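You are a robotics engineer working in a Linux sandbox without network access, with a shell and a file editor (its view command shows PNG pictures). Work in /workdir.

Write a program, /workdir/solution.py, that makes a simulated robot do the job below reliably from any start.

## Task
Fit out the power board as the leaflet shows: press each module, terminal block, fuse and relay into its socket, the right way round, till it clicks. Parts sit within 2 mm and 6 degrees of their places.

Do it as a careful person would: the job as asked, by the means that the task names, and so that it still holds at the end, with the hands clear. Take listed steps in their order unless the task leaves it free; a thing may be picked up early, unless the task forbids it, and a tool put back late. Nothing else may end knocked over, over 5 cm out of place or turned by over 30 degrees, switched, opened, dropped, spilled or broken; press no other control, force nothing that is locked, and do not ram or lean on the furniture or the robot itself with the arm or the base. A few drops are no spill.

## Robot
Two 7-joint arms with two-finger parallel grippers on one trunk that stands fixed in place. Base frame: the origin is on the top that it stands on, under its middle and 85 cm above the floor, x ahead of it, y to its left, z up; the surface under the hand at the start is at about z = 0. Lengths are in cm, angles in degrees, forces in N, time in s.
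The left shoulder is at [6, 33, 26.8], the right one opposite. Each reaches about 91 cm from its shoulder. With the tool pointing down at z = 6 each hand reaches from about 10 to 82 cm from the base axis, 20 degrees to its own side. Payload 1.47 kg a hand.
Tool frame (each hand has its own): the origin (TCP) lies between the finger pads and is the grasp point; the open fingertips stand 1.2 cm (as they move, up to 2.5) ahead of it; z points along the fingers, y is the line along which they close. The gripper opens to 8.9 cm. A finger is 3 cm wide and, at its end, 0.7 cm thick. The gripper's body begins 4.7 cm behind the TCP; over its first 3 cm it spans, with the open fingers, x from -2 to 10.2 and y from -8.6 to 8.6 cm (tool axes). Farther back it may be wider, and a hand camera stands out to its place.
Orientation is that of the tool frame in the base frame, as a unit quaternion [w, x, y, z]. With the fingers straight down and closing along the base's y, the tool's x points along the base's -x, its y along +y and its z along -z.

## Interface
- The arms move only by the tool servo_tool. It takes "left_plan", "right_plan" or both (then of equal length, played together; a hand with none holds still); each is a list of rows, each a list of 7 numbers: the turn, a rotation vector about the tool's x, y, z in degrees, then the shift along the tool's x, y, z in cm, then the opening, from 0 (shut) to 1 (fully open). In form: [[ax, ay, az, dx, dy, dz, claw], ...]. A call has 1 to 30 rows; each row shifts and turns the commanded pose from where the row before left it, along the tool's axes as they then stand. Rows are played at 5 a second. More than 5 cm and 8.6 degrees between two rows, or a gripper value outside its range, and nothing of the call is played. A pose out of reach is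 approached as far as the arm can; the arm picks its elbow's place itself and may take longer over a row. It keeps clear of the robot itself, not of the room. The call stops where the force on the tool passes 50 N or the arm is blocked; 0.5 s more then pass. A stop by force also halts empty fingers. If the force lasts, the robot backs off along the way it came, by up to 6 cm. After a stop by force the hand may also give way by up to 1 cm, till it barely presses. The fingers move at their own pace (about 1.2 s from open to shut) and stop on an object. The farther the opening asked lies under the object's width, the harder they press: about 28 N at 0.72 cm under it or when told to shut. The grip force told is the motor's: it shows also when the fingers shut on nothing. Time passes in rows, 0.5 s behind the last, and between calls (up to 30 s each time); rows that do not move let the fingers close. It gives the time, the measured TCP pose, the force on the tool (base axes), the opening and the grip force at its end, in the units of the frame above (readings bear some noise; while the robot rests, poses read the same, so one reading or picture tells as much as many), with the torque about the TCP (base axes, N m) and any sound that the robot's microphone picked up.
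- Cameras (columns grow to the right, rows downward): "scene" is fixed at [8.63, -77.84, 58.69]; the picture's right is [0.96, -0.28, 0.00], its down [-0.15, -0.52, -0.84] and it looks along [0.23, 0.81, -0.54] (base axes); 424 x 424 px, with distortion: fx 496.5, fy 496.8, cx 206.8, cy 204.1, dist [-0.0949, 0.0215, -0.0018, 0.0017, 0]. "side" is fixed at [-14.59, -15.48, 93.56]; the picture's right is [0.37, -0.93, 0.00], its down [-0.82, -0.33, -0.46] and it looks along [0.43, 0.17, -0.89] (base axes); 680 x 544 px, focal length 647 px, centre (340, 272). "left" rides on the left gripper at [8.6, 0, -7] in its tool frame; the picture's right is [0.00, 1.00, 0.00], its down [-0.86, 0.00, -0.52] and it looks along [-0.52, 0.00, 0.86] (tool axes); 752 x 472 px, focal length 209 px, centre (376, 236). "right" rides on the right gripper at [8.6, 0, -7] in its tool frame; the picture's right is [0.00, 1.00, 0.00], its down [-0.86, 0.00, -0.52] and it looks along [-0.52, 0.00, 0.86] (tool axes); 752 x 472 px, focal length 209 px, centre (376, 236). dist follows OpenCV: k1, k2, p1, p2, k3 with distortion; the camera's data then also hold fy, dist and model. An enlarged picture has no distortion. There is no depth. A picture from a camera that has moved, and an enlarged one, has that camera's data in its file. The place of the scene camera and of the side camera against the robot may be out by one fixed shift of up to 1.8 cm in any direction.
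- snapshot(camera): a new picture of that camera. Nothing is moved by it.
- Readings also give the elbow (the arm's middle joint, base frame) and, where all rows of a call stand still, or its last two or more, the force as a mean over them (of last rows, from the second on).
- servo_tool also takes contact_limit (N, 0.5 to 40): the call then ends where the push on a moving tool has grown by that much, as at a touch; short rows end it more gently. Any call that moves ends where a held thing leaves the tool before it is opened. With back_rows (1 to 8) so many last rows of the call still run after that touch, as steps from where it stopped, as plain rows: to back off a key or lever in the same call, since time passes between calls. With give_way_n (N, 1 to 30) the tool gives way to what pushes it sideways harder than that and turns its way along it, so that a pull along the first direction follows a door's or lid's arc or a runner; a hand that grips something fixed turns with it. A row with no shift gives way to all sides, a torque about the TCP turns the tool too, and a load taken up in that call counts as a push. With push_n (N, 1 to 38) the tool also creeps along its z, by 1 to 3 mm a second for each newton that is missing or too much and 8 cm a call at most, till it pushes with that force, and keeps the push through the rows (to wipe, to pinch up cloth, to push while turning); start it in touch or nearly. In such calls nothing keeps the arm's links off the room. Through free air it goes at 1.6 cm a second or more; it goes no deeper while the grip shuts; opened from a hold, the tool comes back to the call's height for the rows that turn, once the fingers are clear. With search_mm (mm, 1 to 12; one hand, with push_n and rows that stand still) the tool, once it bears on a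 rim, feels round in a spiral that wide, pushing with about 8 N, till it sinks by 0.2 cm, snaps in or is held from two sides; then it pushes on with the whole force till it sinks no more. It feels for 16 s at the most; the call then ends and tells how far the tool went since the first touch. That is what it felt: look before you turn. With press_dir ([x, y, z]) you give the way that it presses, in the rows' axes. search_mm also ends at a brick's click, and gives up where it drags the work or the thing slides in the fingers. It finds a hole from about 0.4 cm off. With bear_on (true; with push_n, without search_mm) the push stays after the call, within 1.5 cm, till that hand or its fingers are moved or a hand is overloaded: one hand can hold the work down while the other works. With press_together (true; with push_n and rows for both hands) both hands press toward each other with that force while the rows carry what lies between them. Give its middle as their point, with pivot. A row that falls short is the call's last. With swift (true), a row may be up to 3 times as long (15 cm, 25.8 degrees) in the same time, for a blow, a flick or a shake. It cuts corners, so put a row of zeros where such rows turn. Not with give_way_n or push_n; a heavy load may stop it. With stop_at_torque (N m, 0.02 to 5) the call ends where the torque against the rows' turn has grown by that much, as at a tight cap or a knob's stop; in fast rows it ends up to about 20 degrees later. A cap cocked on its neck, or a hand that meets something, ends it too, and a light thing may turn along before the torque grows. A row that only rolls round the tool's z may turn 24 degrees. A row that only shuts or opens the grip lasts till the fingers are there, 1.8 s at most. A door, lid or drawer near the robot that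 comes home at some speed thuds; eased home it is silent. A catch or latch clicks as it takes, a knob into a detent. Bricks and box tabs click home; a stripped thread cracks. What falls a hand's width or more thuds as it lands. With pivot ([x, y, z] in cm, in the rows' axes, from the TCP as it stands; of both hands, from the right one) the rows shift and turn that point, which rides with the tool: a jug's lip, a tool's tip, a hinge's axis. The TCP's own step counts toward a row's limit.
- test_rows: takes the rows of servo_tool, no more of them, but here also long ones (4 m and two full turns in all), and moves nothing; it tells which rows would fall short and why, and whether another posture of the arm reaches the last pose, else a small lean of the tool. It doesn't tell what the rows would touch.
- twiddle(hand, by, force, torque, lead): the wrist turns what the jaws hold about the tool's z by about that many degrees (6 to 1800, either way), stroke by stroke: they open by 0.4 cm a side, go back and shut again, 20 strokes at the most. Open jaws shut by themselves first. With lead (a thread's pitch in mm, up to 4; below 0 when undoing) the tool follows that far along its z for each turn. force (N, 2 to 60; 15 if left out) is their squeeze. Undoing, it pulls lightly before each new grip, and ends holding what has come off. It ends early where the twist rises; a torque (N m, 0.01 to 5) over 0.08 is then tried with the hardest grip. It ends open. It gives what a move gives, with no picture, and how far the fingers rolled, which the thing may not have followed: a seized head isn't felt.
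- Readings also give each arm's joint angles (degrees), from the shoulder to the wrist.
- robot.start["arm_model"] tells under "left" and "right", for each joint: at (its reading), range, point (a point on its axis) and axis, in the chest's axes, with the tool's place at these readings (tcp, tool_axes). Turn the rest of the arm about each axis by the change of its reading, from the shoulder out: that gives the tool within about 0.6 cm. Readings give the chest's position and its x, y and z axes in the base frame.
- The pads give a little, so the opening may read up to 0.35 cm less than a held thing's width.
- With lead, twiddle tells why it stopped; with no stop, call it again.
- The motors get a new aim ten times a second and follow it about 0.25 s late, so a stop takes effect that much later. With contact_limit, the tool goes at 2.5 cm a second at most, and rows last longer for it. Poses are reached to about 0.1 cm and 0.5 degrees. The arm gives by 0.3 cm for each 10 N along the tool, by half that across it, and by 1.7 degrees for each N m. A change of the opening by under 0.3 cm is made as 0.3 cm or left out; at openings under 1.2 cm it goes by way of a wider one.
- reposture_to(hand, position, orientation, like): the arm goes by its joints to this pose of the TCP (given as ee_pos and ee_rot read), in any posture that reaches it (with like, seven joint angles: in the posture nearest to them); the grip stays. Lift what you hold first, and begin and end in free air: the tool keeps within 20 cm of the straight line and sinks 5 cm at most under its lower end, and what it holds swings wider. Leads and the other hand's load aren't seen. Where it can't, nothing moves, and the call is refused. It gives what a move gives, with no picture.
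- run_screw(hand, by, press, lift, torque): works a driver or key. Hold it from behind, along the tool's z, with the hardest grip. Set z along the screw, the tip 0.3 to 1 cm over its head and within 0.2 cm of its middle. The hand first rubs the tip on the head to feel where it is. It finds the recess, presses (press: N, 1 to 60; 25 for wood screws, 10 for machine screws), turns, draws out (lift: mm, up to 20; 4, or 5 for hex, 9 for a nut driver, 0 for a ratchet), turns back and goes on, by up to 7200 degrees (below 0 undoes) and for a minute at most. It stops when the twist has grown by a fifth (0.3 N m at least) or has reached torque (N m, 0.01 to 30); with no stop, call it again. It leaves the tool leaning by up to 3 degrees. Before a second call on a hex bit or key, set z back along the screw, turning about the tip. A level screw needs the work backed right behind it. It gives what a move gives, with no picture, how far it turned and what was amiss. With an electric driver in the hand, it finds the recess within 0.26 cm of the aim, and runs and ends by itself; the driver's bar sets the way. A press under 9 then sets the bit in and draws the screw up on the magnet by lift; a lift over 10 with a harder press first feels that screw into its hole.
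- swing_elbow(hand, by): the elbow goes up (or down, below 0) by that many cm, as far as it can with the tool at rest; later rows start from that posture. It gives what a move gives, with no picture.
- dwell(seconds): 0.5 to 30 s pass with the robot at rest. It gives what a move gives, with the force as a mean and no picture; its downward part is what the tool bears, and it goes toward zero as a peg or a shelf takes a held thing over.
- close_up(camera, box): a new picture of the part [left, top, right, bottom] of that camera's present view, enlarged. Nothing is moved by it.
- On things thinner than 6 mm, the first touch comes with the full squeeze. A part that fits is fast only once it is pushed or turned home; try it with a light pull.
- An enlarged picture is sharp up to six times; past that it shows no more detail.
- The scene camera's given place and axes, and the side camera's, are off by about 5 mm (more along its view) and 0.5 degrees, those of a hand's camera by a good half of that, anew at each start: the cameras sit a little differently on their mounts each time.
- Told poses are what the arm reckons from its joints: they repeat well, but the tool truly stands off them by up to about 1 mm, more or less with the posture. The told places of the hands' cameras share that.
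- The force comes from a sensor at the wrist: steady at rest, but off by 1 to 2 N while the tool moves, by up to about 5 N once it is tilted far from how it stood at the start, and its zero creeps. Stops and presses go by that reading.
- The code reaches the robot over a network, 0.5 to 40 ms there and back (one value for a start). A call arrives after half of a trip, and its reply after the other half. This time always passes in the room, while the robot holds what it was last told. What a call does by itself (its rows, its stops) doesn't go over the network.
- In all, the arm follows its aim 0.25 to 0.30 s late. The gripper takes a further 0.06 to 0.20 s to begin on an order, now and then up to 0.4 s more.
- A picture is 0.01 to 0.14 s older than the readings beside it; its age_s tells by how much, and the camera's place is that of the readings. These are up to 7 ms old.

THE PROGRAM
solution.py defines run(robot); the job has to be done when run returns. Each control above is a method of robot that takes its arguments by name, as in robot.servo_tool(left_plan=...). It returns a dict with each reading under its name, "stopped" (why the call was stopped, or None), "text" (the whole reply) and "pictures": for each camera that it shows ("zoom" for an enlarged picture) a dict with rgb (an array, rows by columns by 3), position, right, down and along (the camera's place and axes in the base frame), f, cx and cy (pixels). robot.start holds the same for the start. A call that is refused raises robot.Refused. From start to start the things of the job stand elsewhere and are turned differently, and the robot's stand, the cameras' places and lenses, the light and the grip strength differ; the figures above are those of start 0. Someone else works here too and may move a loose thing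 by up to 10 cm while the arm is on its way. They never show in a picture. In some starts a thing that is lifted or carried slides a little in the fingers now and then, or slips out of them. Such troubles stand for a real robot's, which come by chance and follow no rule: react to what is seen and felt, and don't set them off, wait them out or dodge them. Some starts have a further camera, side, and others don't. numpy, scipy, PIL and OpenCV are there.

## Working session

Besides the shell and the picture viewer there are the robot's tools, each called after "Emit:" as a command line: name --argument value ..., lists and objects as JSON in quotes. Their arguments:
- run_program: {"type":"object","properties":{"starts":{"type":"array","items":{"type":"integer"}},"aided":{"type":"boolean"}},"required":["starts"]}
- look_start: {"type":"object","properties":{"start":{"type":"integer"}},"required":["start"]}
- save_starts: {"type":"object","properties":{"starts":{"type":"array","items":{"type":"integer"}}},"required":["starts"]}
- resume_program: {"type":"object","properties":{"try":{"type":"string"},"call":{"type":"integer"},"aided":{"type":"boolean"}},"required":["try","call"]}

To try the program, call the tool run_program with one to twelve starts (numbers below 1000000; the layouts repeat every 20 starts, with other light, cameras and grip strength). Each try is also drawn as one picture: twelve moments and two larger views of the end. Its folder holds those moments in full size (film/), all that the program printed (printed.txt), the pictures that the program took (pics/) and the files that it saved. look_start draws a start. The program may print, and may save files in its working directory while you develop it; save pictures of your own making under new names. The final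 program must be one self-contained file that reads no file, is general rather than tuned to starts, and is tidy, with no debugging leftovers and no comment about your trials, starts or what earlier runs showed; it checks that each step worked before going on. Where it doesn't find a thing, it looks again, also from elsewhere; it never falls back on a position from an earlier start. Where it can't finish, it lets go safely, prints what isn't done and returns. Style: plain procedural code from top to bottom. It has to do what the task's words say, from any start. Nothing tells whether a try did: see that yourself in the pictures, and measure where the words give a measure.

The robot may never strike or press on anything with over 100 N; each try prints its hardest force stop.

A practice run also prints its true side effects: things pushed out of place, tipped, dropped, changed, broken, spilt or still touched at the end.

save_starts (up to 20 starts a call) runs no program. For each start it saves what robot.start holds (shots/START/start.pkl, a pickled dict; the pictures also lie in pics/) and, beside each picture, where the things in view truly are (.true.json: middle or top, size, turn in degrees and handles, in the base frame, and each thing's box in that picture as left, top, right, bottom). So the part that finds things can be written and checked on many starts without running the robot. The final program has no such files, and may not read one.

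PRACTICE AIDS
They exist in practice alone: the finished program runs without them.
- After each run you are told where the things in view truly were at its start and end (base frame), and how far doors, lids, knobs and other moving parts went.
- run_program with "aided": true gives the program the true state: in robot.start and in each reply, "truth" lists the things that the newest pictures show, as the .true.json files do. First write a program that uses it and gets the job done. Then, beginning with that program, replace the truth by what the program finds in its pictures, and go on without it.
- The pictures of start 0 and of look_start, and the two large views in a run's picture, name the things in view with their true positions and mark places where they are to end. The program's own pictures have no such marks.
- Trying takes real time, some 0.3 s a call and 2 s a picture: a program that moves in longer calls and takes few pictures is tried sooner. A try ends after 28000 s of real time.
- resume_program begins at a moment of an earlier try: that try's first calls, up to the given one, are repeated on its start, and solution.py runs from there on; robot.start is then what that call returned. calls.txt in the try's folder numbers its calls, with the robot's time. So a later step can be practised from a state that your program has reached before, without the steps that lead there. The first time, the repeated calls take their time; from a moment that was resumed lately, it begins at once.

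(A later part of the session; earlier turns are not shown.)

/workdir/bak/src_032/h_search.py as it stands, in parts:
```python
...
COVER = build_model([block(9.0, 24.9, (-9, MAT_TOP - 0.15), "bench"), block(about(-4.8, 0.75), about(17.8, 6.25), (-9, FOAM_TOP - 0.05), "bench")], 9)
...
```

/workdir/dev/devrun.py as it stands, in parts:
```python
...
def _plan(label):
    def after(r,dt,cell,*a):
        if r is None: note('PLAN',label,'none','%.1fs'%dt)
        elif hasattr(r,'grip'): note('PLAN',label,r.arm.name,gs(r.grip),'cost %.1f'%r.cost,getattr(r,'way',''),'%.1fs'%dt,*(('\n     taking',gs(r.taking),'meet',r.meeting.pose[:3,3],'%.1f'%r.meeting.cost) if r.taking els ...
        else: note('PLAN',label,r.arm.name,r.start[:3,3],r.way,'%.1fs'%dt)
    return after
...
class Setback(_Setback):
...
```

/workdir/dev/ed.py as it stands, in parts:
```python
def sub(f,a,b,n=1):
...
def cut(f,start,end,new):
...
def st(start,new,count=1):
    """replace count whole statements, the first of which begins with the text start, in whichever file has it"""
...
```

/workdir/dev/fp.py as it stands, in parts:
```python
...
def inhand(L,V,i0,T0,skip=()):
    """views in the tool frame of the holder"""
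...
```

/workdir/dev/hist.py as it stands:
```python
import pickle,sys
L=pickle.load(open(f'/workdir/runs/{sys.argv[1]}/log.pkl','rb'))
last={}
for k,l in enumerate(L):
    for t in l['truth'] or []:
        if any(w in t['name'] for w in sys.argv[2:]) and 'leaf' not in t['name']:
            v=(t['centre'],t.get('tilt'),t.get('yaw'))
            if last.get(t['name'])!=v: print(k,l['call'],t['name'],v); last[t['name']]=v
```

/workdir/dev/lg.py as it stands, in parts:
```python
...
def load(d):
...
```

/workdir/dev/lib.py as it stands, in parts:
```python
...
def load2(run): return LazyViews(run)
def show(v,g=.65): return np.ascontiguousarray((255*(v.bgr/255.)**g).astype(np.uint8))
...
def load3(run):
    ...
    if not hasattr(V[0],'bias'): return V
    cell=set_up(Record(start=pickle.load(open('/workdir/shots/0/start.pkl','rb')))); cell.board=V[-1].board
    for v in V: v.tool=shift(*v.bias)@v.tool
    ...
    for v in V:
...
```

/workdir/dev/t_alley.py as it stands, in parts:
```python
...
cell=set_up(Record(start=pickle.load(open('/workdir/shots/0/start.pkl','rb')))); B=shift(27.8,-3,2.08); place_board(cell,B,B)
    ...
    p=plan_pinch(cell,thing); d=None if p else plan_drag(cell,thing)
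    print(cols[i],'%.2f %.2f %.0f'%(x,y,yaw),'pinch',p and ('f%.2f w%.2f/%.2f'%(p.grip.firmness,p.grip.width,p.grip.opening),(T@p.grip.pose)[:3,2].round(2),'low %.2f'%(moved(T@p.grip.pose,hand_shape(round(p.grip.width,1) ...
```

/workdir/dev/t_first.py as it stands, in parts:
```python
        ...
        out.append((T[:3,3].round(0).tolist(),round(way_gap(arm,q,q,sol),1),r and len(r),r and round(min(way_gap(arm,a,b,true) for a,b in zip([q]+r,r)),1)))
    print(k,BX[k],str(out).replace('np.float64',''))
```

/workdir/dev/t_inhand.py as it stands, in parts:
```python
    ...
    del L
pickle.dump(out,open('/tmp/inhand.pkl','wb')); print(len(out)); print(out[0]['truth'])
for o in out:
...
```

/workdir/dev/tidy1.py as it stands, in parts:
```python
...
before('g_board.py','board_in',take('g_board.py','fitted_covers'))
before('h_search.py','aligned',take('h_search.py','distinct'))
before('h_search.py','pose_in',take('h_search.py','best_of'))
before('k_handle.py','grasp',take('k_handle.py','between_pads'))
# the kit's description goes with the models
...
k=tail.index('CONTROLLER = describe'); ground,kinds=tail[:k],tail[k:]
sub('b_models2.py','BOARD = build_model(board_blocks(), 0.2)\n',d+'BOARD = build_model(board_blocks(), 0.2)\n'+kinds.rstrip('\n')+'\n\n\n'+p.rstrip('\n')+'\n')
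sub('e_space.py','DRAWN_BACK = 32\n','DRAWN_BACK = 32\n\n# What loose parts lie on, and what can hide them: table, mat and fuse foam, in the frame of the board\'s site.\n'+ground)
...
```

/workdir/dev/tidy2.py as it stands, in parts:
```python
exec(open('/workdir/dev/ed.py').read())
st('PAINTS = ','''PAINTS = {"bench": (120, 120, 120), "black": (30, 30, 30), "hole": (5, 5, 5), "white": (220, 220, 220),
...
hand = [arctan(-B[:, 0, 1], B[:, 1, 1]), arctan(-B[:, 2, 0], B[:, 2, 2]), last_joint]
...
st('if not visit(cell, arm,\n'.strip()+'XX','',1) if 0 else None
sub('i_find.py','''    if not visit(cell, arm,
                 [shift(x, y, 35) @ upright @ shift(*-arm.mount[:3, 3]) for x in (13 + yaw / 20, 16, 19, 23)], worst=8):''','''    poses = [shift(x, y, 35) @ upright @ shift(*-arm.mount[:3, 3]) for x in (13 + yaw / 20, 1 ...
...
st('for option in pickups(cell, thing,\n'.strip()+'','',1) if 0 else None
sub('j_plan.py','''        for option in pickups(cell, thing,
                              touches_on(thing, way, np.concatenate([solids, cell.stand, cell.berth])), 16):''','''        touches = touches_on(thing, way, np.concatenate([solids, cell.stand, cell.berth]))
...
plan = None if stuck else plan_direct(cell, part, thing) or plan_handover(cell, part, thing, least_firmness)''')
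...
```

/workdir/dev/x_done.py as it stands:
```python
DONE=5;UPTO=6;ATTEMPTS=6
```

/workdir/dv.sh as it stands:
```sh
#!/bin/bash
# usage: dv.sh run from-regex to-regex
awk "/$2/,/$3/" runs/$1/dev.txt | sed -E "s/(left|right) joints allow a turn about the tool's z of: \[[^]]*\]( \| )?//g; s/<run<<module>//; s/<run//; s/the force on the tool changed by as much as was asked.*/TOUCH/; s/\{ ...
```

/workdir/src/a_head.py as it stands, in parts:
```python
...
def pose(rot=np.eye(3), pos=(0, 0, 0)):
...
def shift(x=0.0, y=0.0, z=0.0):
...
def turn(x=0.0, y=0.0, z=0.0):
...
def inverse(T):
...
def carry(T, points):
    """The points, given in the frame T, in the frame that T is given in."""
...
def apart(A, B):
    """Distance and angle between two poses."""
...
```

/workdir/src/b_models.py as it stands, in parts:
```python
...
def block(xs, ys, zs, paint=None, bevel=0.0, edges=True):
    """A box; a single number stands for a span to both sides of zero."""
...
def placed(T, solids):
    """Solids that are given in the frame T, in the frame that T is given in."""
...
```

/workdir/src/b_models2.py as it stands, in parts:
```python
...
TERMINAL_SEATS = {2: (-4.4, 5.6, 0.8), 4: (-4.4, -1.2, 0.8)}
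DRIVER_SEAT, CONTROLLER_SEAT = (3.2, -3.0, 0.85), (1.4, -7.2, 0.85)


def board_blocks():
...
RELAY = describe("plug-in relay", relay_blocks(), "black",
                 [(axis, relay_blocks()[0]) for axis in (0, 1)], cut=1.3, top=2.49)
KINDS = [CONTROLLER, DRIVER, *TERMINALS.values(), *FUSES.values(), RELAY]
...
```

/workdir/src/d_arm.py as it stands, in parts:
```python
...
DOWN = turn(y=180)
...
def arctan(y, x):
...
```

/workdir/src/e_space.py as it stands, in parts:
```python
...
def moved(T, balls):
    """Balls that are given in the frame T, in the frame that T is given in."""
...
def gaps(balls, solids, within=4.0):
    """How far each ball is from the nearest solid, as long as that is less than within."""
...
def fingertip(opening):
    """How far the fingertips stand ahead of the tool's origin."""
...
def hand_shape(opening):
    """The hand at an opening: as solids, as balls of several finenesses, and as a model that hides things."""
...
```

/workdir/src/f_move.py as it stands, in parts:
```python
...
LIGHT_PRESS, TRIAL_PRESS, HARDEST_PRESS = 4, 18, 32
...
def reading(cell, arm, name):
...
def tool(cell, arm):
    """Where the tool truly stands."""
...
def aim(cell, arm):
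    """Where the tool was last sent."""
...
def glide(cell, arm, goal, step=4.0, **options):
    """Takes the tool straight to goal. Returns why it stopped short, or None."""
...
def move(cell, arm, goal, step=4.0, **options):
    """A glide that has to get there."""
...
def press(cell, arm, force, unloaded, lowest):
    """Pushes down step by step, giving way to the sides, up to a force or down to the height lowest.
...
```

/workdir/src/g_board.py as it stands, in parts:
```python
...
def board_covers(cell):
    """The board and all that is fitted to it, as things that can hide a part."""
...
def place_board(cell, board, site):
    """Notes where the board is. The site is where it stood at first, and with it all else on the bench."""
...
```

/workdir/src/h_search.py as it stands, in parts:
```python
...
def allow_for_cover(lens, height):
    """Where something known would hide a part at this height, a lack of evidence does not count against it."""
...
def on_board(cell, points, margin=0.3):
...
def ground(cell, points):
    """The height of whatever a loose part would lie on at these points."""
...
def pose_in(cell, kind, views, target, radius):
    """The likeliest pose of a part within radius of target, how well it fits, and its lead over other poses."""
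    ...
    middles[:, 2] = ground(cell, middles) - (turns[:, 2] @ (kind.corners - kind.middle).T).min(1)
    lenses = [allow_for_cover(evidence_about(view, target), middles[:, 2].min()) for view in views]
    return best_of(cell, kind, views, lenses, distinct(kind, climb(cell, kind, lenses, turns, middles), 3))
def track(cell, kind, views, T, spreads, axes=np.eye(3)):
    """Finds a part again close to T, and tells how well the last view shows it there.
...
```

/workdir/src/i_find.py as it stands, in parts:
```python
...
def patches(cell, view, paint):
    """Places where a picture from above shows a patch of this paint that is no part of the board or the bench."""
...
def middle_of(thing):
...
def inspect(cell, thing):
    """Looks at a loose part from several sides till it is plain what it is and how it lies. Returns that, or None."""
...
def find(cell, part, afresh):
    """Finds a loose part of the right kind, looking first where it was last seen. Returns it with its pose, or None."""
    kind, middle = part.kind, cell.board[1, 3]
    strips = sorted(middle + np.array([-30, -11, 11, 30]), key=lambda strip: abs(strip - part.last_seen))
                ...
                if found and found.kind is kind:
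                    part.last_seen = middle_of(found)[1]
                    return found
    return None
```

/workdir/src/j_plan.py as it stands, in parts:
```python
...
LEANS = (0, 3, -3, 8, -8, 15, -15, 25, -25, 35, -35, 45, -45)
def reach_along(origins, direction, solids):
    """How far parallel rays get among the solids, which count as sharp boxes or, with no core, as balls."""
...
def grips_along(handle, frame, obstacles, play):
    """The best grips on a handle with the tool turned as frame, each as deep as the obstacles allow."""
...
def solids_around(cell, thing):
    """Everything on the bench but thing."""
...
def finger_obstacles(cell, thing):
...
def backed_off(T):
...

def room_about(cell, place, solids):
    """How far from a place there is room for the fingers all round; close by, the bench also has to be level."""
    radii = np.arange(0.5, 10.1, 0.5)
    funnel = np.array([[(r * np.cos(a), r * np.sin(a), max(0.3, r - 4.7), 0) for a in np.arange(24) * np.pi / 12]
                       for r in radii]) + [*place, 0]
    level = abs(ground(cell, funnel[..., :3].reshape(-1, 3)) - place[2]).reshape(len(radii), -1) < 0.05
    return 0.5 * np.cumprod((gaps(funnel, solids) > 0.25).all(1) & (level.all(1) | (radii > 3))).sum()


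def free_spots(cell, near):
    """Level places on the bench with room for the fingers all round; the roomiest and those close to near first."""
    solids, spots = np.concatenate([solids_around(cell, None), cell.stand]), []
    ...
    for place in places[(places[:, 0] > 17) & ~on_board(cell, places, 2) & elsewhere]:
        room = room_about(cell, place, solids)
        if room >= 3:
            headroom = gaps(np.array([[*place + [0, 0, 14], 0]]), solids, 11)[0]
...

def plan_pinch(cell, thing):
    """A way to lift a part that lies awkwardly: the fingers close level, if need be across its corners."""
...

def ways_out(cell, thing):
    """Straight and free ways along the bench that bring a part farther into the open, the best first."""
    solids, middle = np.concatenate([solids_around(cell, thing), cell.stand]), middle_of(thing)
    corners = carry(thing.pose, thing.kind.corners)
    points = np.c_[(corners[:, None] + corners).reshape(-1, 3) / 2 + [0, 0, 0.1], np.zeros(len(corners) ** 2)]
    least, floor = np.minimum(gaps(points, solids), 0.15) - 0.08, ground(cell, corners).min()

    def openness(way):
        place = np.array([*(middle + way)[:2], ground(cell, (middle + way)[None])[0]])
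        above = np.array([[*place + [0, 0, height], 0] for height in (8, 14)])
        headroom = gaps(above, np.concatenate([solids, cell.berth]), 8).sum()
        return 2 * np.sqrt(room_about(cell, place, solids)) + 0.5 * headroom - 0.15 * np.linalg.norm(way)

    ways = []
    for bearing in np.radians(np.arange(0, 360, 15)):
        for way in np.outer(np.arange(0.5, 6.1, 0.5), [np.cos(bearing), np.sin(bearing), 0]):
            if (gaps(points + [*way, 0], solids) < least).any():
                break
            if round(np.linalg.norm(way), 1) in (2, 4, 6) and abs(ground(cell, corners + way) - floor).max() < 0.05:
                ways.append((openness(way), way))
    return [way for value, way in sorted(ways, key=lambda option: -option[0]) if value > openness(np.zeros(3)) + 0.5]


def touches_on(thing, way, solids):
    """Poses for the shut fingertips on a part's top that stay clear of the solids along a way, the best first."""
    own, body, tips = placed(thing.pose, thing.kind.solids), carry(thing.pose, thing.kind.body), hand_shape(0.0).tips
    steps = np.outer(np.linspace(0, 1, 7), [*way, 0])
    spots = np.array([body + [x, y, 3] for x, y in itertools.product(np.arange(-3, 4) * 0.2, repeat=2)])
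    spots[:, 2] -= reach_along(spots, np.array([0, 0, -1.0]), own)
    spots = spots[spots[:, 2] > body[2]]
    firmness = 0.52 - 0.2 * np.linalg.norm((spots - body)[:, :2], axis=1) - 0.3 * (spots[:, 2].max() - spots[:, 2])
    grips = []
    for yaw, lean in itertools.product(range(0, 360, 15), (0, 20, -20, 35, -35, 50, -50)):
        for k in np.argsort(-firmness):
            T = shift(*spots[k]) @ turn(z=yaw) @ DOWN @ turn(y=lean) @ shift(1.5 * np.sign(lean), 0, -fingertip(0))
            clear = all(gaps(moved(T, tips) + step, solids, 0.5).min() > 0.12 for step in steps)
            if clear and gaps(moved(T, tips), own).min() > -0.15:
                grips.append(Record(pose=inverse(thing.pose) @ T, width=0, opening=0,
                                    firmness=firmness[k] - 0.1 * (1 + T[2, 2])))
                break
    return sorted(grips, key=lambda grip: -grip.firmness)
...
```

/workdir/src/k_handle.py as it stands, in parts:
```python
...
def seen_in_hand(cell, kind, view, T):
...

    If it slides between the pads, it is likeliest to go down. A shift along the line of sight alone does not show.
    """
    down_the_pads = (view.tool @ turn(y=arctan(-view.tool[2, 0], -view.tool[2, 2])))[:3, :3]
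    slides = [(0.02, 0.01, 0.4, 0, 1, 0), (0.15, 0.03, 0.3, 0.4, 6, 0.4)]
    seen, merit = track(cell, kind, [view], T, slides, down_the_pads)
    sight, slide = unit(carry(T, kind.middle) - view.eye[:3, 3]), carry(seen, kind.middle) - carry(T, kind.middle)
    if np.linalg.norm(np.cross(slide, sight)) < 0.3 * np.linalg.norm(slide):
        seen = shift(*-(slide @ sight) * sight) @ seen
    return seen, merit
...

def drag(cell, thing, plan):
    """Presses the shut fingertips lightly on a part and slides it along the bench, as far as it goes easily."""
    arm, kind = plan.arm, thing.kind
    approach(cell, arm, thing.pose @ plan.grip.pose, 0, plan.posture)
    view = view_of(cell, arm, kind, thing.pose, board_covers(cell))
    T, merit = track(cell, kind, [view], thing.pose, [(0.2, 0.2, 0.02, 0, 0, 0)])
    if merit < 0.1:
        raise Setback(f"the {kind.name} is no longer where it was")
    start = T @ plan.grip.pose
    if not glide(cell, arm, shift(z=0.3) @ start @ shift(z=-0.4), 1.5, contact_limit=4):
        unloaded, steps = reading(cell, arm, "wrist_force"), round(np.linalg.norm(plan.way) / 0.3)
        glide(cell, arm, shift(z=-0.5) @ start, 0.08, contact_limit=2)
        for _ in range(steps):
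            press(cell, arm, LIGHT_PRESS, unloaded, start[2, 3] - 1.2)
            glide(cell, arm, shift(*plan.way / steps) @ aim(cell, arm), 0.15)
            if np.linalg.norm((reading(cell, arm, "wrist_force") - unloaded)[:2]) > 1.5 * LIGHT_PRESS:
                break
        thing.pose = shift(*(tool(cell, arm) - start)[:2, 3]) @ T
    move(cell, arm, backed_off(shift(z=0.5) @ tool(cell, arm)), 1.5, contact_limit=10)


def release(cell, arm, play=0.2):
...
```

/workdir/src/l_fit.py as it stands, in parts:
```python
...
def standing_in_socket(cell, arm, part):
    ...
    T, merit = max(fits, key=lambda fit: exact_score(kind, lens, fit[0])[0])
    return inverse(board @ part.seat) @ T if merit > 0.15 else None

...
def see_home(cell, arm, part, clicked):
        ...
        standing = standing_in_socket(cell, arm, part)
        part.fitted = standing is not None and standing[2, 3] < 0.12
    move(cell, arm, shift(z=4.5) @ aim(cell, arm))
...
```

```bash
cd /workdir && python3 - <<'EOF'
exec(open('/workdir/dev/ed.py').read())
st('def room_about', '''
def room_about(cell, place, solids):
    """How far from a place there is room for the fingers: all round, with the bench level close by, and on average."""
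    radii = np.arange(0.5, 10.1, 0.5)
    funnel = np.array([[(r * np.cos(a), r * np.sin(a), max(0.3, r - 4.7), 0) for a in np.arange(24) * np.pi / 12]
                       for r in radii]) + [*place, 0]
    level = abs(ground(cell, funnel[..., :3].reshape(-1, 3)) - place[2]).reshape(len(radii), -1) < 0.05
    free = gaps(funnel, solids) > 0.25
    all_round = np.cumprod(free.all(1) & (level.all(1) | (radii > 3))).sum()
    return 0.5 * all_round, 0.5 * np.cumprod(free[radii <= 4], 0).sum(0).mean()
''')
sub('j_plan.py','room = room_about(cell, place, solids)\n','room, _ = room_about(cell, place, solids)\n')
st('def plan_pinch', '''
def bearing_of(thing):
    """The bearing of that axis of a part which is the nearest to level."""
    x, y = thing.pose[:2, abs(thing.pose[2, :3]).argmin()]
    return arctan(y, x)


def plan_pinch(cell, thing):
    """A way to lift a part that lies awkwardly: the fingers close level, if need be across its corners."""
    kind, around, grips = thing.kind, finger_obstacles(cell, thing), []
    for yaw in bearing_of(thing) + np.arange(0, 180, 10):
        level = shift(*carry(thing.pose, kind.body)) @ turn(z=yaw)
        x, y, z = carry(inverse(level) @ thing.pose, kind.corners).T
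        handle = block(0.45, (y.min(), y.max()), (z.min(), min(z.max(), 0.3)))
        askew = np.degrees(np.arccos(min(abs(level[:3, 1] @ thing.pose[:3, :3]).max(), 1)))
        for lean, play in itertools.product(LEANS, (0.6, 0.25)):
            for grip in grips_along(handle, DOWN @ turn(y=lean), placed(inverse(level) @ thing.pose, around), play):
                T, firmness = inverse(thing.pose) @ level @ grip.pose, grip.firmness - 0.006 * askew
                grips += [Record(pose=T @ turn(z=flip), width=grip.width, opening=grip.opening, firmness=firmness)
                          for flip in (0, 180) if grip.firmness > 0.2]
    return next(iter(pickups(cell, thing, sorted(grips, key=lambda grip: -grip.firmness), 16)), None)
''')
cut('j_plan.py','def ways_out',None,'''def ways_out(cell, thing):
    """Free ways along the bench that bring a part farther into the open, the best first.

    Each is a row of motions, in small steps from where the part lies. It goes straight, if need be after the part
    has been turned square to it and set a little aside.
    """
    solids, middle = np.concatenate([solids_around(cell, thing), cell.stand]), middle_of(thing)
    corners = carry(thing.pose, thing.kind.corners)
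    points = np.c_[(corners[:, None] + corners).reshape(-1, 3) / 2 + [0, 0, 0.1], np.zeros(len(corners) ** 2)]
    least, floor = np.minimum(gaps(points, solids), 0.15) - 0.08, ground(cell, corners).min()

    def openness(motion):
        place = carry(motion, middle)
        place[2] = ground(cell, place[None])[0]
        above = np.array([[*place + [0, 0, height], 0] for height in (8, 14)])
        headroom = gaps(above, np.concatenate([solids, cell.berth]), 8).sum()
        all_round, on_average = room_about(cell, place, solids)
        return 2 * np.sqrt(all_round) + 2 * on_average + 0.5 * headroom - 0.15 * np.linalg.norm((place - middle)[:2])

    def free_way(bearing, twist, aside):
        frame, turning = shift(*middle) @ turn(z=bearing), int(np.ceil(max(abs(twist) / 8, abs(aside) / 0.15)))
        steps = [shift(0, k * aside / turning) @ turn(z=k * twist / turning) for k in range(1, turning + 1)]
        steps += [shift(0.3 * k, aside) @ turn(z=twist) for k in range(1, 25)]
        motions = [frame @ step @ inverse(frame) for step in steps]
        free = itertools.takewhile(lambda T: (gaps(moved(T, points), solids) >= least).all(), motions[turning:])
        return motions[:turning], list(free)

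    ways = []
    for bearing in arctan(cell.board[1, 0], cell.board[0, 0]) + np.arange(0, 360, 15):
        askew = (bearing - bearing_of(thing) + 45) % 90 - 45
        tries = [free_way(bearing, 0, 0)] + [free_way(bearing, askew, aside) for aside in (0, 0.15, -0.15, 0.3, -0.3)]
        turning, straight = max(tries, key=lambda way: len(way[1]) - 5 * bool(way[0]))
        for count in range(6, len(straight) + 1, 3):
            if abs(ground(cell, carry(straight[count - 1], corners)) - floor).max() < 0.05:
                ways.append((openness(straight[count - 1]), bearing, turning + straight[:count]))
    best = {bearing: (value, way) for value, bearing, way in sorted(ways, key=lambda option: option[0])}
    return [way for value, way in sorted(best.values(), key=lambda option: -option[0])
            if value > openness(np.eye(4)) + 0.5]


def touches_on(cell, thing, way, solids):
    """Poses for fingertips on a part's top that stay clear of the solids along a way, the best first.

    Where there is no room for the shut fingers, there may be for one finger of the open hand.
    """
    own, body = placed(thing.pose, thing.kind.solids), carry(thing.pose, thing.kind.body)
    spots = np.array([body + [x, y, 3] for x, y in itertools.product(np.arange(-3, 4) * 0.2, repeat=2)])
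    spots[:, 2] -= reach_along(spots, np.array([0, 0, -1.0]), own)
    spots = spots[spots[:, 2] > body[2]]
    firmness = 0.52 - 0.2 * np.linalg.norm((spots - body)[:, :2], axis=1) - 0.3 * (spots[:, 2].max() - spots[:, 2])
    hands = [(0.0, lean) for lean in (0, 20, -20, 35, -35, 50, -50)] + [(wide, 0) for wide in (2.0, 3.5, 5.0, 6.5)]
    axes, grips = (inverse(way[-1]) @ cell.board)[:3, :3], []
    for yaw, (opening, lean) in itertools.product(range(0, 360, 15), hands):
        tips, touch = hand_shape(opening).tips, (1.5 * np.sign(lean), opening / 2 + 0.36 * (opening > 0))
        for k in np.argsort(-firmness):
            T = pose(axes, spots[k]) @ turn(z=yaw) @ DOWN @ turn(y=lean) @ shift(*touch, -fingertip(opening))
            clear = all(gaps(moved(motion @ T, tips), solids, 0.5).min() > 0.12 for motion in [np.eye(4)] + way[::-3])
            if clear and gaps(moved(T, tips), own).min() > -0.15:
                grips.append(Record(pose=inverse(thing.pose) @ T, width=opening, opening=opening,
                                    firmness=firmness[k] - 0.1 * (1 + T[2, 2]) - 0.01 * opening))
                break
    return sorted(grips, key=lambda grip: -grip.firmness)


def plan_drag(cell, thing):
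    """A way to slide a part into the open with a fingertip pressed on its top."""
    solids = solids_around(cell, thing)
    for way in ways_out(cell, thing)[:6]:
        touches = touches_on(cell, thing, way, np.concatenate([solids, cell.stand, cell.berth]))
        for option in pickups(cell, thing, touches, 16):
            end = way[-1] @ thing.pose @ option.grip.pose
            if cost_at(cell, option.arm, end, option.grip.opening, solids)[0] < np.inf:
                option.way = way
                return option
    return None


''')
st('def drag', '''
def drag(cell, thing, plan):
    """Presses a fingertip lightly on a part and slides it along the bench, as far as it goes easily."""
    arm, kind = plan.arm, thing.kind
    approach(cell, arm, thing.pose @ plan.grip.pose, plan.grip.opening, plan.posture)
    view = view_of(cell, arm, kind, thing.pose, board_covers(cell))
    T, merit = track(cell, kind, [view], thing.pose, [(0.2, 0.2, 0.02, 0, 0, 0)])
    if merit < 0.1:
        raise Setback(f"the {kind.name} is no longer where it was")
    start = T @ plan.grip.pose
    if not glide(cell, arm, shift(z=0.3) @ start @ shift(z=-0.4), 1.5, contact_limit=4):
        unloaded = reading(cell, arm, "wrist_force")
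        glide(cell, arm, shift(z=-0.5) @ start, 0.08, contact_limit=2)
        for before, after in zip([np.eye(4)] + plan.way, plan.way):
            press(cell, arm, LIGHT_PRESS, unloaded, start[2, 3] - 1.2)
            glide(cell, arm, after @ inverse(before) @ aim(cell, arm), 0.15)
            thing.pose = after @ T
            if np.linalg.norm((reading(cell, arm, "wrist_force") - unloaded)[:2]) > 1.5 * LIGHT_PRESS:
                break
    move(cell, arm, backed_off(shift(z=0.5) @ tool(cell, arm)), 1.5, contact_limit=10)
''')
EOF
sed -i "s/'drag',d and d.way,/'drag',d and ((carry(d.way[-1],middle_of(thing))-middle_of(thing)).round(1),round(turn_vector(d.way[-1][:3,:3])[2]),d.grip.opening,(T@d.grip.pose)[:3,2].round(1),'f%.2f'%d.grip.firmness),/" dev/t_alley.py
sed -i "s/r.start\[:3,3\],r.way/r.way/; s/getattr(r,'way','')/(r.way[-1][:3,3],len(r.way)) if hasattr(r,'way') else ''/" dev/devrun.py
cd dev; export OMP_NUM_THREADS=1 OPENBLAS_NUM_THREADS=1; (python3 t_alley.py 1 16 > /tmp/a1.txt 2>&1 &) ; timeout 560 python3 t_alley.py 2 24 any > /tmp/a2.txt; sleep 5; cat /tmp/a1.txt /tmp/a2.txt | grep -v "pinch ('f" | sed -E 's/array//g; s/ +/ /g'
```

```text
blue 1.16 4.06 -33 pinch None drag (([-0.3, -5.4, 0. ]), 33, 0.0, ([-0.3, 0.1, -0.9]), 'f0.47') 10s
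yellow 0.77 0.73 3 pinch None drag (([ 0. , -2.7, 0. ]), 0, 5.0, ([-0., -0., -1.]), 'f0.46') 14s
blue 0.87 3.74 -24 pinch None drag (([-0. , -5.4, 0. ]), 24, 0.0, ([-0.3, 0.1, -0.9]), 'f0.47') 11s
blue 1.06 3.71 169 pinch None drag (([-0.3, -5.4, 0. ]), 11, 0.0, ([-0.5, -0.3, -0.8]), 'f0.49') 11s
yellow 0.72 0.52 -6 pinch None drag (([ 0. , -2.7, 0. ]), 0, 0.0, ([-0.3, -0. , -0.9]), 'f0.47') 16s
blue 0.74 4.49 -3 pinch None drag (([ 0. , -6.3, 0. ]), 0, 5.0, ([-0., -0., -1.]), 'f0.46') 10s
red 0.63 6.33 -13 pinch None drag (([0.2, 1.8, 0. ]), 13, 5.0, ([ 0., -0., -1.]), 'f0.46') 6s
blue 0.79 4.97 -1 pinch None drag (([ 0. , -7.2, 0. ]), 0, 5.0, ([-0., -0., -1.]), 'f0.46') 8s
yellow 0.82 0.10 6 pinch None drag (([ 0. , -1.8, 0. ]), 0, 0.0, ([-0. , -0.3, -0.9]), 'f0.51') 16s
yellow 0.70 0.69 179 pinch None drag (([ 0. , -3.6, 0. ]), 0, 2.0, ([ 0., 0., -1.]), 'f0.49') 14s
blue 1.20 3.84 22 pinch None drag None 7s
red 0.90 5.76 184 pinch None drag (([ 0. , -7.2, 0. ]), 0, 0.0, ([-0.5, -0.3, -0.8]), 'f0.49') 6s
blue 0.85 3.93 14 pinch None drag (([-0. , -5.4, 0. ]), -14, 0.0, ([-0.3, -0.1, -0.9]), 'f0.47') 10s
red 0.74 1.99 182 pinch None drag (([ 0. , -4.5, 0. ]), 0, 2.0, ([-0., 0., -1.]), 'f0.49') 12s
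blue 1.71 -5.01 93 pinch None drag (([-2.3, 1.4, 0. ]), -33, 0.0, ([ 0.2, -0.5, -0.8]), 'f0.49') 19s
yellow -2.54 1.68 157 pinch None drag (([-1.6, 0.9, 0. ]), 0, 0.0, ([ 0., 0., -1.]), 'f0.51') 12s
yellow 3.96 -5.03 80 pinch None drag (([-5.4, 0. , 0. ]), 0, 3.5, ([-0., 0., -1.]), 'f0.44') 17s
blue -2.88 1.24 155 pinch None drag (([-1.3, 1.3, 0. ]), 0, 0.0, ([ 0.3, 0.2, -0.9]), 'f0.51') 10s
red -2.51 1.61 67 pinch None drag (([-1.6, 0.9, 0. ]), 0, 0.0, ([-0.3, 0. , -0.9]), 'f0.51') 8s
yellow -3.54 1.11 355 pinch None drag (([-1.3, 1.3, 0. ]), 0, 0.0, ([-0.2, 0.3, -0.9]), 'f0.51') 12s
yellow -3.05 2.32 139 pinch None drag None 9s
yellow -2.22 -2.49 109 pinch None drag (([ 1.6, -0.9, 0. ]), 0, 0.0, ([ 0.3, 0. , -0.9]), 'f0.51') 17s
yellow 1.36 -1.44 164 pinch None drag (([-1.9, -1.9, 0. ]), 0, 0.0, ([-0.2, 0.2, -0.9]), 'f0.51') 17s
blue -2.62 7.68 265 pinch None drag None 4s
```

```bash
cd /workdir && python3 - <<'EOF'
exec(open('/workdir/dev/ed.py').read())
sub('j_plan.py','''        tries = [free_way(bearing, 0, 0)] + [free_way(bearing, askew, aside) for aside in (0, 0.15, -0.15, 0.3, -0.3)]
''','''        tries = [free_way(bearing, 0, 0)] + [free_way(bearing, askew, 0.15 * k) for k in (0, 1, -1, 2, -2, 3, -3)]
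''')
sub('j_plan.py','for count in range(6, len(straight) + 1, 3):','for count in range(4, len(straight) + 1, 2):')
sub('k_handle.py','''    seen, merit = track(cell, kind, [view], T, slides, down_the_pads)
''','''    seen, merit = track(cell, kind, [view], T, slides, down_the_pads)
    if merit < 0.2 and apart(seen, T)[1] > 7:
        seen, merit = track(cell, kind, [view], T, slides[:1], down_the_pads)
''')
sub('k_handle.py','''    If it slides between the pads, it is likeliest to go down. A shift along the line of sight alone does not show.
''','''    If it slides between the pads, it is likeliest to go down; a wide turn has to show clearly. A shift along the line
    of sight alone does not show at all.
''')
sub('h_search.py','''    lenses = [allow_for_cover(''','''    middles[::2, 2] += on_board(cell, middles[::2]) * cell.random.uniform(0, SOCKETS_HEIGHT, len(middles[::2]))
    lenses = [allow_for_cover(''')
sub('b_models2.py','''DRIVER_SEAT, CONTROLLER_SEAT = (3.2, -3.0, 0.85), (1.4, -7.2, 0.85)
''','''DRIVER_SEAT, CONTROLLER_SEAT = (3.2, -3.0, 0.85), (1.4, -7.2, 0.85)
SOCKETS_HEIGHT = 1.3
''')
EOF
cat > dev/t_x.py <<'EOF'
from lib import *
import pickle,time,sys
cell=set_up(Record(start=pickle.load(open('/workdir/shots/0/start.pkl','rb')))); K={k.name:k for k in KINDS}
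for o in pickle.load(open('/tmp/inhand.pkl','rb')):
    if o['run']=='034_start123' and o['n']==401:
        v=load2(o['run'])[401]; v.shadowless=True
        for _ in range(3):
            S,m=seen_in_hand(cell,RELAY,v,o['T']); print(apart(S,o['T']),m)
V=load2('034_start123'); B=V[-1].board; place_board(cell,B,B)
for k,p in enumerate(cell.parts): p.fitted=k not in(5,8)
for n,l in enumerate(V.L):
    if 410<=n<470 and l['caller'].startswith('scan') and abs(l['target'][1]+3)<12 and l['target'][0]>15:
        v=V[n]; v.blockers.append((COVER,B)); t=time.time()
        ps=[p for p in patches(cell,v,'black') if on_board(cell,p)]
        print(n,l['target'],[(p.round(1),)+(lambda r:(middle_of(r).round(1),round(r.score,1),round(r.merit,2)))(pose_in(cell,RELAY,[v],p,1.6)) for p in ps])
EOF
cd dev; python3 t_x.py | sed -E 's/array//g; s/np.float64//g; s/ +/ /g'
```

```text
((0.035118600785211465), (0.5109365221533926)) 0.12817693
((0.012205183655487535), (0.2463010100477039)) 0.13401347
((0.005708914339861429), (0.407663536595857)) 0.09639548
417 [24.967 8.024 0. ] []
419 [ 24.967 -13.976 0. ] []
429 [24.967 -2.976 0. ] [(([18.9, 6.4, 2.9]), ([20.4, 7.6, 2.8]), np.float32(1.0), np.float32(0.05))]
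437 [24.967 -2.976 0. ] [(([19.5, -3.9, 4.1]), ([20.5, -2.7, 3.3]), np.float32(-5.9), np.float32(-0.49))]
```

```bash
cd /workdir && cat > dev/t_x.py <<'EOF'
from lib import *
import pickle,time,sys
cell=set_up(Record(start=pickle.load(open('/workdir/shots/0/start.pkl','rb')))); K={k.name:k for k in KINDS}
V=load2('034_start123'); B=V[-1].board; place_board(cell,B,B)
def go(lo,hi,fitted,idx):
  for k,p in enumerate(cell.parts): p.fitted=k in fitted
  for n,l in enumerate(V.L):
    if lo<=n<hi and l['caller'].startswith('scan') and abs(l['target'][1]+3)<10 and l['target'][0]>15:
        v=V[n]; v.blockers.append((COVER,B)); w=Record(**{**vars(v),'blockers':v.blockers+board_covers(cell)})
        for i in idx:
            P=cell.parts[i]; p=carry(B@P.seat,P.kind.middle)
            print(n,P.kind.name,[(middle_of(r).round(1),round(float(r.score),1),round(float(r.merit),2)) for r in [pose_in(cell,P.kind,[x],p,1.0) for x in (v,w)]],'sure %.1f'%P.kind.sure)
go(410,470,(0,1,2,3,4,6,7),(8,))
print('empty'); go(222,258,(0,1,2,3,4),(7,8,6)); go(33,50,(),(1,2,3,4))
EOF
cd dev; python3 t_x.py | sed -E 's/array//g; s/np.float64//g; s/ +/ /g'
```

```text
429 plug-in relay [(([25.9, -1.5, 4.5]), 5.4, 0.14), (([25.8, -1.5, 4.7]), 5.7, 0.15)] sure 7.4
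437 plug-in relay [(([26.4, -1.5, 4.8]), 1.5, 0.07), (([26.5, -1.5, 4.2]), 1.3, 0.05)] sure 7.4
empty
237 plug-in relay [(([26.4, 3.3, 4.6]), 5.6, 0.19), (([25.2, 3.4, 5.6]), 4.3, 0.16)] sure 7.4
237 plug-in relay [(([25.7, -1.6, 4.8]), 1.8, 0.09), (([25.5, -1.4, 4.4]), 1.7, 0.07)] sure 7.4
237 yellow blade fuse [(([20.8, -2.5, 3.8]), 1.5, 0.07), (([21.9, -2.3, 2. ]), 1.4, 0.01)] sure 3.0
244 plug-in relay [(([26.9, 3.5, 4.2]), 5.0, 0.15), (([26.9, 3.4, 4. ]), 6.6, 0.26)] sure 7.4
244 plug-in relay [(([26.4, -1.6, 3.5]), -1.0, -0.06), (([26.3, -1.6, 3.9]), -0.9, -0.06)] sure 7.4
244 yellow blade fuse [(([21.3, -2.5, 3.6]), 1.3, 0.06), (([21.2, -2.5, 3. ]), 1.4, 0.07)] sure 3.0
46 driver module [(([25.9, -5.8, 3.1]), -0.4, -0.02), (([26.2, -6. , 2.7]), -0.9, -0.06)] sure 3.0
46 large terminal block [(([18.7, -4.2, 3.6]), 5.2, 0.04), (([19. , -4.2, 4.3]), 5.9, 0.05)] sure 3.0
46 small terminal block [(([18.6, 2.3, 3.9]), 3.9, 0.1), (([18.7, 2.2, 2.5]), 3.4, 0.05)] sure 3.0
46 red blade fuse [(([21. , 3.7, 3.1]), 1.4, 0.08), (([21.1, 3.6, 3. ]), 1.4, 0.12)] sure 3.0
```

```bash
cd /workdir && python3 - <<'EOF'
exec(open('/workdir/dev/ed.py').read())
sub('l_fit.py','if merit > 0.15 else None','if merit > 0.27 else None')
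sub('l_fit.py','part.fitted = standing is not None and standing[2, 3] < 0.12','part.fitted = standing is not None and abs(standing[2, 3]) < 0.12 and apart(standing, np.eye(4))[1] < 4')
sub('i_find.py','''                    part.last_seen = middle_of(found)[1]
                    return found
    return None
''','''                    part.last_seen = middle_of(found)[1]
                    return found
    found = inspect(cell, Record(kind=kind, pose=cell.board @ part.seat @ shift(z=kind.pins)))
    return found if found and found.kind is kind else None
''')
sub('i_find.py','''    """Finds a loose part of the right kind, looking first where it was last seen. Returns it with its pose, or None."""
''','''    """Finds a loose part of the right kind. Returns it with its pose, or None.

    The search begins where it was last seen, and ends at its socket, against which it hardly stands out.
    """
''')
EOF
grep -nE "^#(94[0-9]|95[0-2]) " runs/034_start123/dev.txt | cut -c1-120; sed -n 944,953p runs/034_start123/calls.txt | cut -c1-100
echo "DONE=5;UPTO=6;ATTEMPTS=8" > dev/x_done.py; ./mk.sh devlog.py devrun.py x_done.py x_resume.py | grep -v "unused local"
```

```text
965:#940 t1300.9 try_socket<put_in<fit_once l {'contact_limit': 4} [22.3   0.77  7.23] F [ 0.5 -0.1 -0.7] w 0.51 g 26.5 
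966:#941 t1302.5 try_socket<put_in<fit_once l {'contact_limit': 3} [22.27  0.74  6.83] F [0.1 0.3 2.1] w 0.51 g 26.5  
968:#942 t1303.6 set_fingers<release<try_socket l  [22.28  0.75  6.72] F [ 0.3 -0.4 -0.9] w 1.67 g 0.1  
969:#943 t1305.0 put_in<fit_once<fit_part l  [22.31  0.83  9.76] F [ 0.4 -0.1 -0.8] w 1.67 g 0.0  
970:#944 t1305.8 set_fingers<put_in<fit_once l  [22.3   0.83  9.73] F [ 0.5 -0.1 -0.8] w 1.67 g 0.1  
944 1306.9 s close_up
945 1308.0 s dwell
946 1308.0 s close_up
947 1309.2 s dwell
948 1309.3 s close_up
949 1310.4 s dwell
950 1310.4 s close_up
951 1311.6 s servo_tool
952 1313.7 s dwell
953 1316.0 s reposture_to
2498 solution.py
imports
undefined: set() unused: {'edge_colour', 'fuse_blocks', 'terminal_blocks', 'inner'}
```

Emit:
resume_program --try "034_start123" --call 951 --aided true

```text
start 123: the program ran to its end; ended at 1895 s after 354 calls; force stops 0; side effects: none; picture: runs/035_start123/film.png
truly, at the start (base frame, cm): plug-in relay middle [29.8, 18.2, 2.7], turned 108.0 degrees; plug-in relay middle [27.7, 10.5, 2.7], turned -175.0 degrees; red blade fuse middle [20.1, 12.8, 1.1], turned 61.0 degrees; blue blade fuse middle [5.1, 7.3, 0.2], turned -39.0 degrees; yellow blade fuse middle [17.5, 24.1, 0.2], turned -91.0 degrees; small terminal block middle [9.8, -19.6, 1.0], turned 26.0 degrees; large terminal block middle [20.5, -17.0, 1.9], turned 155.0 degrees; driver module middle [27.3, -32.7, 1.0], turned 5.0 degrees; controller module middle [26.2, -17.8, 1.6], turned -96.0 degrees; micro servo middle [60.8, 20.8, 21.1], turned -98.0 degrees; fifth-lowest-row far-left drawer middle [61.9, 20.9, 26.2], slid to 0.0 (shut 0.0, open 11.8); long relay middle [57.9, 14.9, 26.3], turned -82.0 degrees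; fourth-lowest-row far-left drawer middle [61.9, 20.9, 21.7], slid to 0.0 (shut 0.0, open 11.8); relays drawer middle [61.9, 20.9, 30.7], slid to 0.0 (shut 0.0, open 11.8); battery holder middle [59.6, 19.5, 15.4], turned -88.0 degrees; fifth-lowest-row second-from-left drawer middle [61.9, 14.9, 26.2], slid to 0.0 (shut 0.0, open 11.8)
truly, at the end (base frame, cm): plug-in relay middle [29.8, 18.1, 2.7], turned 108.0 degrees; plug-in relay middle [27.7, 10.4, 2.7], turned -175.0 degrees; red blade fuse middle [22.1, 3.9, 3.3], turned 90.0 degrees; blue blade fuse middle [22.1, 0.7, 3.2], turned 90.0 degrees; yellow blade fuse middle [17.5, 24.1, 0.2], turned -91.0 degrees; small terminal block middle [18.5, 2.5, 3.2], turned -90.0 degrees; large terminal block middle [18.5, -4.3, 3.2], turned -90.0 degrees; driver module middle [26.1, -6.1, 3.3], turned -90.0 degrees; controller module middle [24.3, -10.3, 3.1], turned -90.0 degrees; servo horn middle [24.9, 42.8, 7.1], turned to -0.0 degrees (shut -92.0, open 92.0); practice board middle [22.0, 54.0, 0.8], turned -86.0 degrees; servo angle dial middle [19.1, 43.8, 3.9], turned to -0.0 degrees (shut -90.0, open 90.0); battery pack middle [24.1, 36.2, 4.6], turned -90.0 degrees; servo tester switch middle [18.7, 39.4, 3.2], turned to -12.0 degrees (shut -12.0, open 12.0); servo tester middle [21.5, 40.0, 3.5], turned -90.0 degrees; sweep button middle [18.7, 35.8, 3.3], slid to -0.0 (shut 0.0, open 0.3)
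truly, parts that move: fifth-lowest-row far-left drawer slides from 0 (shut) to 118 (open) mm: 0 at the start, 0 to 0 on the way, 0 at the end; fourth-lowest-row far-left drawer slides from 0 (shut) to 118 (open) mm: 0 at the start, 0 to 0 on the way, 0 at the end; relays drawer slides from 0 (shut) to 118 (open) mm: 0 at the start, 0 to 0 on the way, 0 at the end; fifth-lowest-row second-from-left drawer slides from 0 (shut) to 118 (open) mm: 0 at the start, 0 to 0 on the way, 0 at the end; boards drawer slides from 0 (shut) to 118 (open) mm: 0 at the start, 0 to 0 on the way, 0 at the end; terminals drawer slides from 0 (shut) to 118 (open) mm: 0 at the start, 0 to 0 on the way, 0 at the end; servo horn turns from -92 (shut) to 92 (open) degrees: -0 at the start, -0 to -0 on the way, -0 at the end; servo angle dial turns from -90 (shut) to 90 (open) degrees: -0 at the start, -0 to -0 on the way, -0 at the end
Not done: yellow blade fuse, plug-in relay, plug-in relay
t 1895.0 calls 351
```

```bash
cd /workdir; grep -E "SETBACK|PLAN|EXC|WRONG|STANDING|===== [a-z]" runs/035_start123/dev.txt | cut -c1-200; ./dv.sh 035_start123 "PLAN plan_drag" "PLAN plan_direct" 120 | grep -E "drag" | head -50 | cut -d' ' -f3- | cut -c1-90; python3 dev/hist.py 035_start123 'blue blade' 'power board' | head -12
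```

```text
===== blue blade fuse t 1423.8 call 70
PLAN plan_direct none 0.8s
PLAN plan_handover none 0.9s
PLAN plan_pinch right ax1 w1.90/2.4 f0.34 tip [ 0.88 -0.01  1.16] z [-0.53  0.01  0.85] cost -6.2  6.8s
PLAN plan_drag left ax2 w0.00/0.0 f0.46 tip [ 0.82 -1.36  0.62] z [-0.83 -0.32  0.46] cost -13.3 (array([-0.01, -6.6 ,  0.  ]), 22) 2.9s
PLAN plan_direct none 1.1s
PLAN plan_handover none 1.3s
PLAN plan_pinch none 9.0s
PLAN plan_drag right ax1 w0.00/0.0 f0.48 tip [-1.12  0.   -0.65] z [ 0.79 -0.   -0.61] cost -12.6 (array([  0.87, -12.29,   0.  ]), 22) 3.9s
PLAN plan_pinch none 10.3s
PLAN plan_drag left ax1 w0.00/0.0 f0.48 tip [-1.12 -0.29 -0.62] z [ 0.79 -0.14 -0.6 ] cost -12.8 (array([-0. , -3.6,  0. ]), 12) 3.7s
PLAN plan_direct none 1.4s
PLAN plan_handover none 1.8s
PLAN plan_pinch none 13.8s
PLAN plan_drag left ax1 w0.00/0.0 f0.49 tip [-0.78  0.64 -0.7 ] z [ 0.92  0.15 -0.35] cost -13.9 (array([-2.12, -2.12,  0.  ]), 10) 4.7s
PLAN plan_direct none 1.4s
PLAN plan_handover none 1.9s
PLAN plan_pinch left ax1 w1.90/2.4 f0.55 tip [-0.27  0.    1.36] z [-1.    0.   -0.05] cost -16.2  14.2s
PLAN plan_drag none 1.7s
PLAN plan_direct none 0.6s
PLAN plan_handover left ax1 w1.86/3.1 f0.28 tip [-0.15  0.   -1.04] z [-1.    0.   -0.05] cost -16.5  2.6s 
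left ax2 w0.00/0.0 f0.46 tip [ 0.82 -1.36 0.62] z [-0.83 -0.32 0.46] cost -13.3 (array([-0
set_fingers<approach<drag l [27.53 57.92 30.41] F [ 0.5 -0.3 -1.3] w 0.0 g 20.3 
track<drag v [25] sup 0.34 d(tool) [-0.07 -0.02 -0. ] [0. 0. 0.]
drag<bring_out<fit_once l cl4 [23.59 1.28 6.41] F [ 0.7 -0.3 -1.1] w 0.0 g 20.7 
drag<bring_out<fit_once l cl2 [23.62 1.32 5.81] F [ 0.8 -0.4 -0.6] w 0.0 g 20.5 stopped in
press<drag<bring_out l [23.62 1.32 5.78] F [0.9 0.6 1.6] w 0.0 g 20.1 
press<drag<bring_out l [23.62 1.31 5.78] F [0.9 0.4 1.6] w 0.0 g 20.1 
press<drag<bring_out l [23.62 1.41 5.55] F [ 0.5 -0.8 -1.3] w 0.0 g 20.5 
press<drag<bring_out l [23.63 1.41 5.47] F [ 0.6 -0.4 -0.8] w 0.0 g 20.6 
press<drag<bring_out l [23.64 1.44 5.35] F [ 0.2 -0.4 -1.2] w 0.0 g 20.5 
press<drag<bring_out l [23.64 1.43 5.3 ] F [-0.3 1.7 4.7] w 0.0 g 21.8 
drag<bring_out<fit_once l [23.63 1.07 5.31] F [0.6 1.4 3. ] w 0.0 g 21.7 
drag<bring_out<fit_once l [23.63 0.82 5.3 ] F [0.4 3.1 6.2] w 0.0 g 22.0 
drag<bring_out<fit_once l [23.63 0.43 5.27] F [-0.7 2.4 6.1] w 0.0 g 22.1 
drag<bring_out<fit_once l [23.66 0.11 5.28] F [-0.2 1.7 5.4] w 0.0 g 22.5 
drag<bring_out<fit_once l [23.66 -0.21 5.32] F [-0.2 1.5 5.1] w 0.0 g 22.1 
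drag<bring_out<fit_once l [23.62 -0.5 5.22] F [0.1 0.3 3. ] w 0.0 g 20.4 
drag<bring_out<fit_once l [23.69 -0.78 5.14] F [ 0.6 0.2 -0.1] w 0.0 g 20.4 
press<drag<bring_out l [23.7 -0.82 5.13] F [ 0.8 -0.2 1.3] w 0.0 g 20.0 
press<drag<bring_out l [23.7 -0.82 5.12] F [ 0.7 -0.1 1.2] w 0.0 g 20.7 
press<drag<bring_out l [23.7 -0.81 5.11] F [-0.1 0.1 4. ] w 0.0 g 21.3 
drag<bring_out<fit_once l [23.67 -1.02 5.06] F [-0.5 1.8 4. ] w 0.0 g 20.4 
drag<bring_out<fit_once l [23.65 -1.28 5.06] F [-0.4 3.6 5.9] w 0.0 g 20.4 
drag<bring_out<fit_once l [23.66 -1.61 5.08] F [0. 4.2 6.3] w 0.0 g 20.4 
drag<bring_out<fit_once l [23.71 -1.86 5.05] F [-0.1 4.4 6.6] w 0.0 g 19.7 
drag<bring_out<fit_once l [23.7 -2.16 5.06] F [-0.3 4.6 7. ] w 0.0 g 20.6 
drag<bring_out<fit_once l [23.7 -2.44 5.07] F [-0.2 4.3 7. ] w 0.0 g 20.0 
drag<bring_out<fit_once l [23.71 -2.85 5.05] F [-1.4 2.8 4.9] w 0.0 g 20.4 
drag<bring_out<fit_once l [23.7 -3.15 4.97] F [-1.3 1.4 4. ] w 0.0 g 20.0 
drag<bring_out<fit_once l [23.7 -3.42 4.91] F [-0.9 2.5 2.6] w 0.0 g 22.0 
press<drag<bring_out l [23.7 -3.42 4.9 ] F [0.2 1.4 3.1] w 0.0 g 22.1 
drag<bring_out<fit_once l [23.7 -3.62 4.93] F [-1.6 3.5 3.9] w 0.0 g 22.3 
drag<bring_out<fit_once l [23.68 -3.89 4.92] F [-1.6 3. 3.7] w 0.0 g 21.8 
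drag<bring_out<fit_once l [23.7 -4.22 4.92] F [-1.4 3.4 3.7] w 0.0 g 22.3 
drag<bring_out<fit_once l [23.69 -4.57 4.92] F [-1.7 2.9 3.3] w 0.0 g 22.3 
drag<bring_out<fit_once l [23.71 -4.85 4.92] F [-1.1 3.4 4.1] w 0.0 g 21.9 
drag<bring_out<fit_once l [23.73 -5.05 4.91] F [-2. 5.9 5.4] w 0.0 g 22.5 
drag<bring_out<fit_once l cl10 [23.1 -7.76 12.79] F [ 0.6 -0.2 -1.2] w 0.0 g 20.5 
right ax1 w0.00/0.0 f0.48 tip [-1.12 0. -0.65] z [ 0.79 -0. -0.61] cost -12.6 (array([ 0.8
set_fingers<approach<drag r [ 27.55 -57.91 30.45] F [ 0.4 -0.8 0.8] w 0.0 g 22.6 
track<drag v [32] sup 0.28 d(tool) [ 0.02 -0.04 0.01] [0. 0. 0.]
drag<bring_out<fit_once r cl4 [24.27 -0.12 6.09] F [ 0.5 -0.8 1. ] w 0.0 g 23.2 
drag<bring_out<fit_once r cl2 [24.13 -0.05 5.38] F [ 0.4 -0.8 1.5] w 0.0 g 22.2 stopped in
press<drag<bring_out r [24.13 -0.05 5.37] F [-0.2 -1.3 3.9] w 0.0 g 21.8 
press<drag<bring_out r [24.13 -0.05 5.36] F [-0.9 -2.1 6.9] w 0.0 g 22.0 
drag<bring_out<fit_once r [24.23 0.03 5.36] F [-0.3 -3.3 6.8] w 0.0 g 21.9 
drag<bring_out<fit_once r [24.23 0.08 5.35] F [ 0.4 -3.3 5.8] w 0.0 g 21.8 
drag<bring_out<fit_once r [24.19 -0.04 5.38] F [0.6 1.4 5. ] w 0.0 g 22.0 
press<drag<bring_out r [24.19 -0.05 5.38] F [0.7 1.2 5.2] w 0.0 g 21.2 
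drag<bring_out<fit_once r [24.24 -0.32 5.34] F [0. 1.6 6. ] w 0.0 g 22.0 
0 8 blue blade fuse ([23.3, 0.8, 2.7], 114, -88.0)
0 8 power board ([22.9, -3.0, 2.1], 0, -90.0)
26 126 blue blade fuse ([23.6, 0.0, 2.3], 87, -105.0)
26 126 power board ([22.9, -3.1, 2.1], 0, -90.0)
33 185 blue blade fuse ([23.6, -1.3, 2.3], 87, -89.0)
41 234 blue blade fuse ([23.8, -4.5, 2.3], 87, -93.0)
41 234 power board ([22.9, -3.2, 2.1], 0, -90.0)
44 260 blue blade fuse ([22.1, -5.8, 2.3], 87, -95.0)
48 284 blue blade fuse ([22.9, -19.0, 1.1], 87, -95.0)
52 303 blue blade fuse ([22.8, -18.9, 8.6], 87, -95.0)
53 308 blue blade fuse ([25.2, -18.9, 13.4], 73, -148.0)
57 322 blue blade fuse ([25.2, -18.9, 13.5], 73, -148.0)
```

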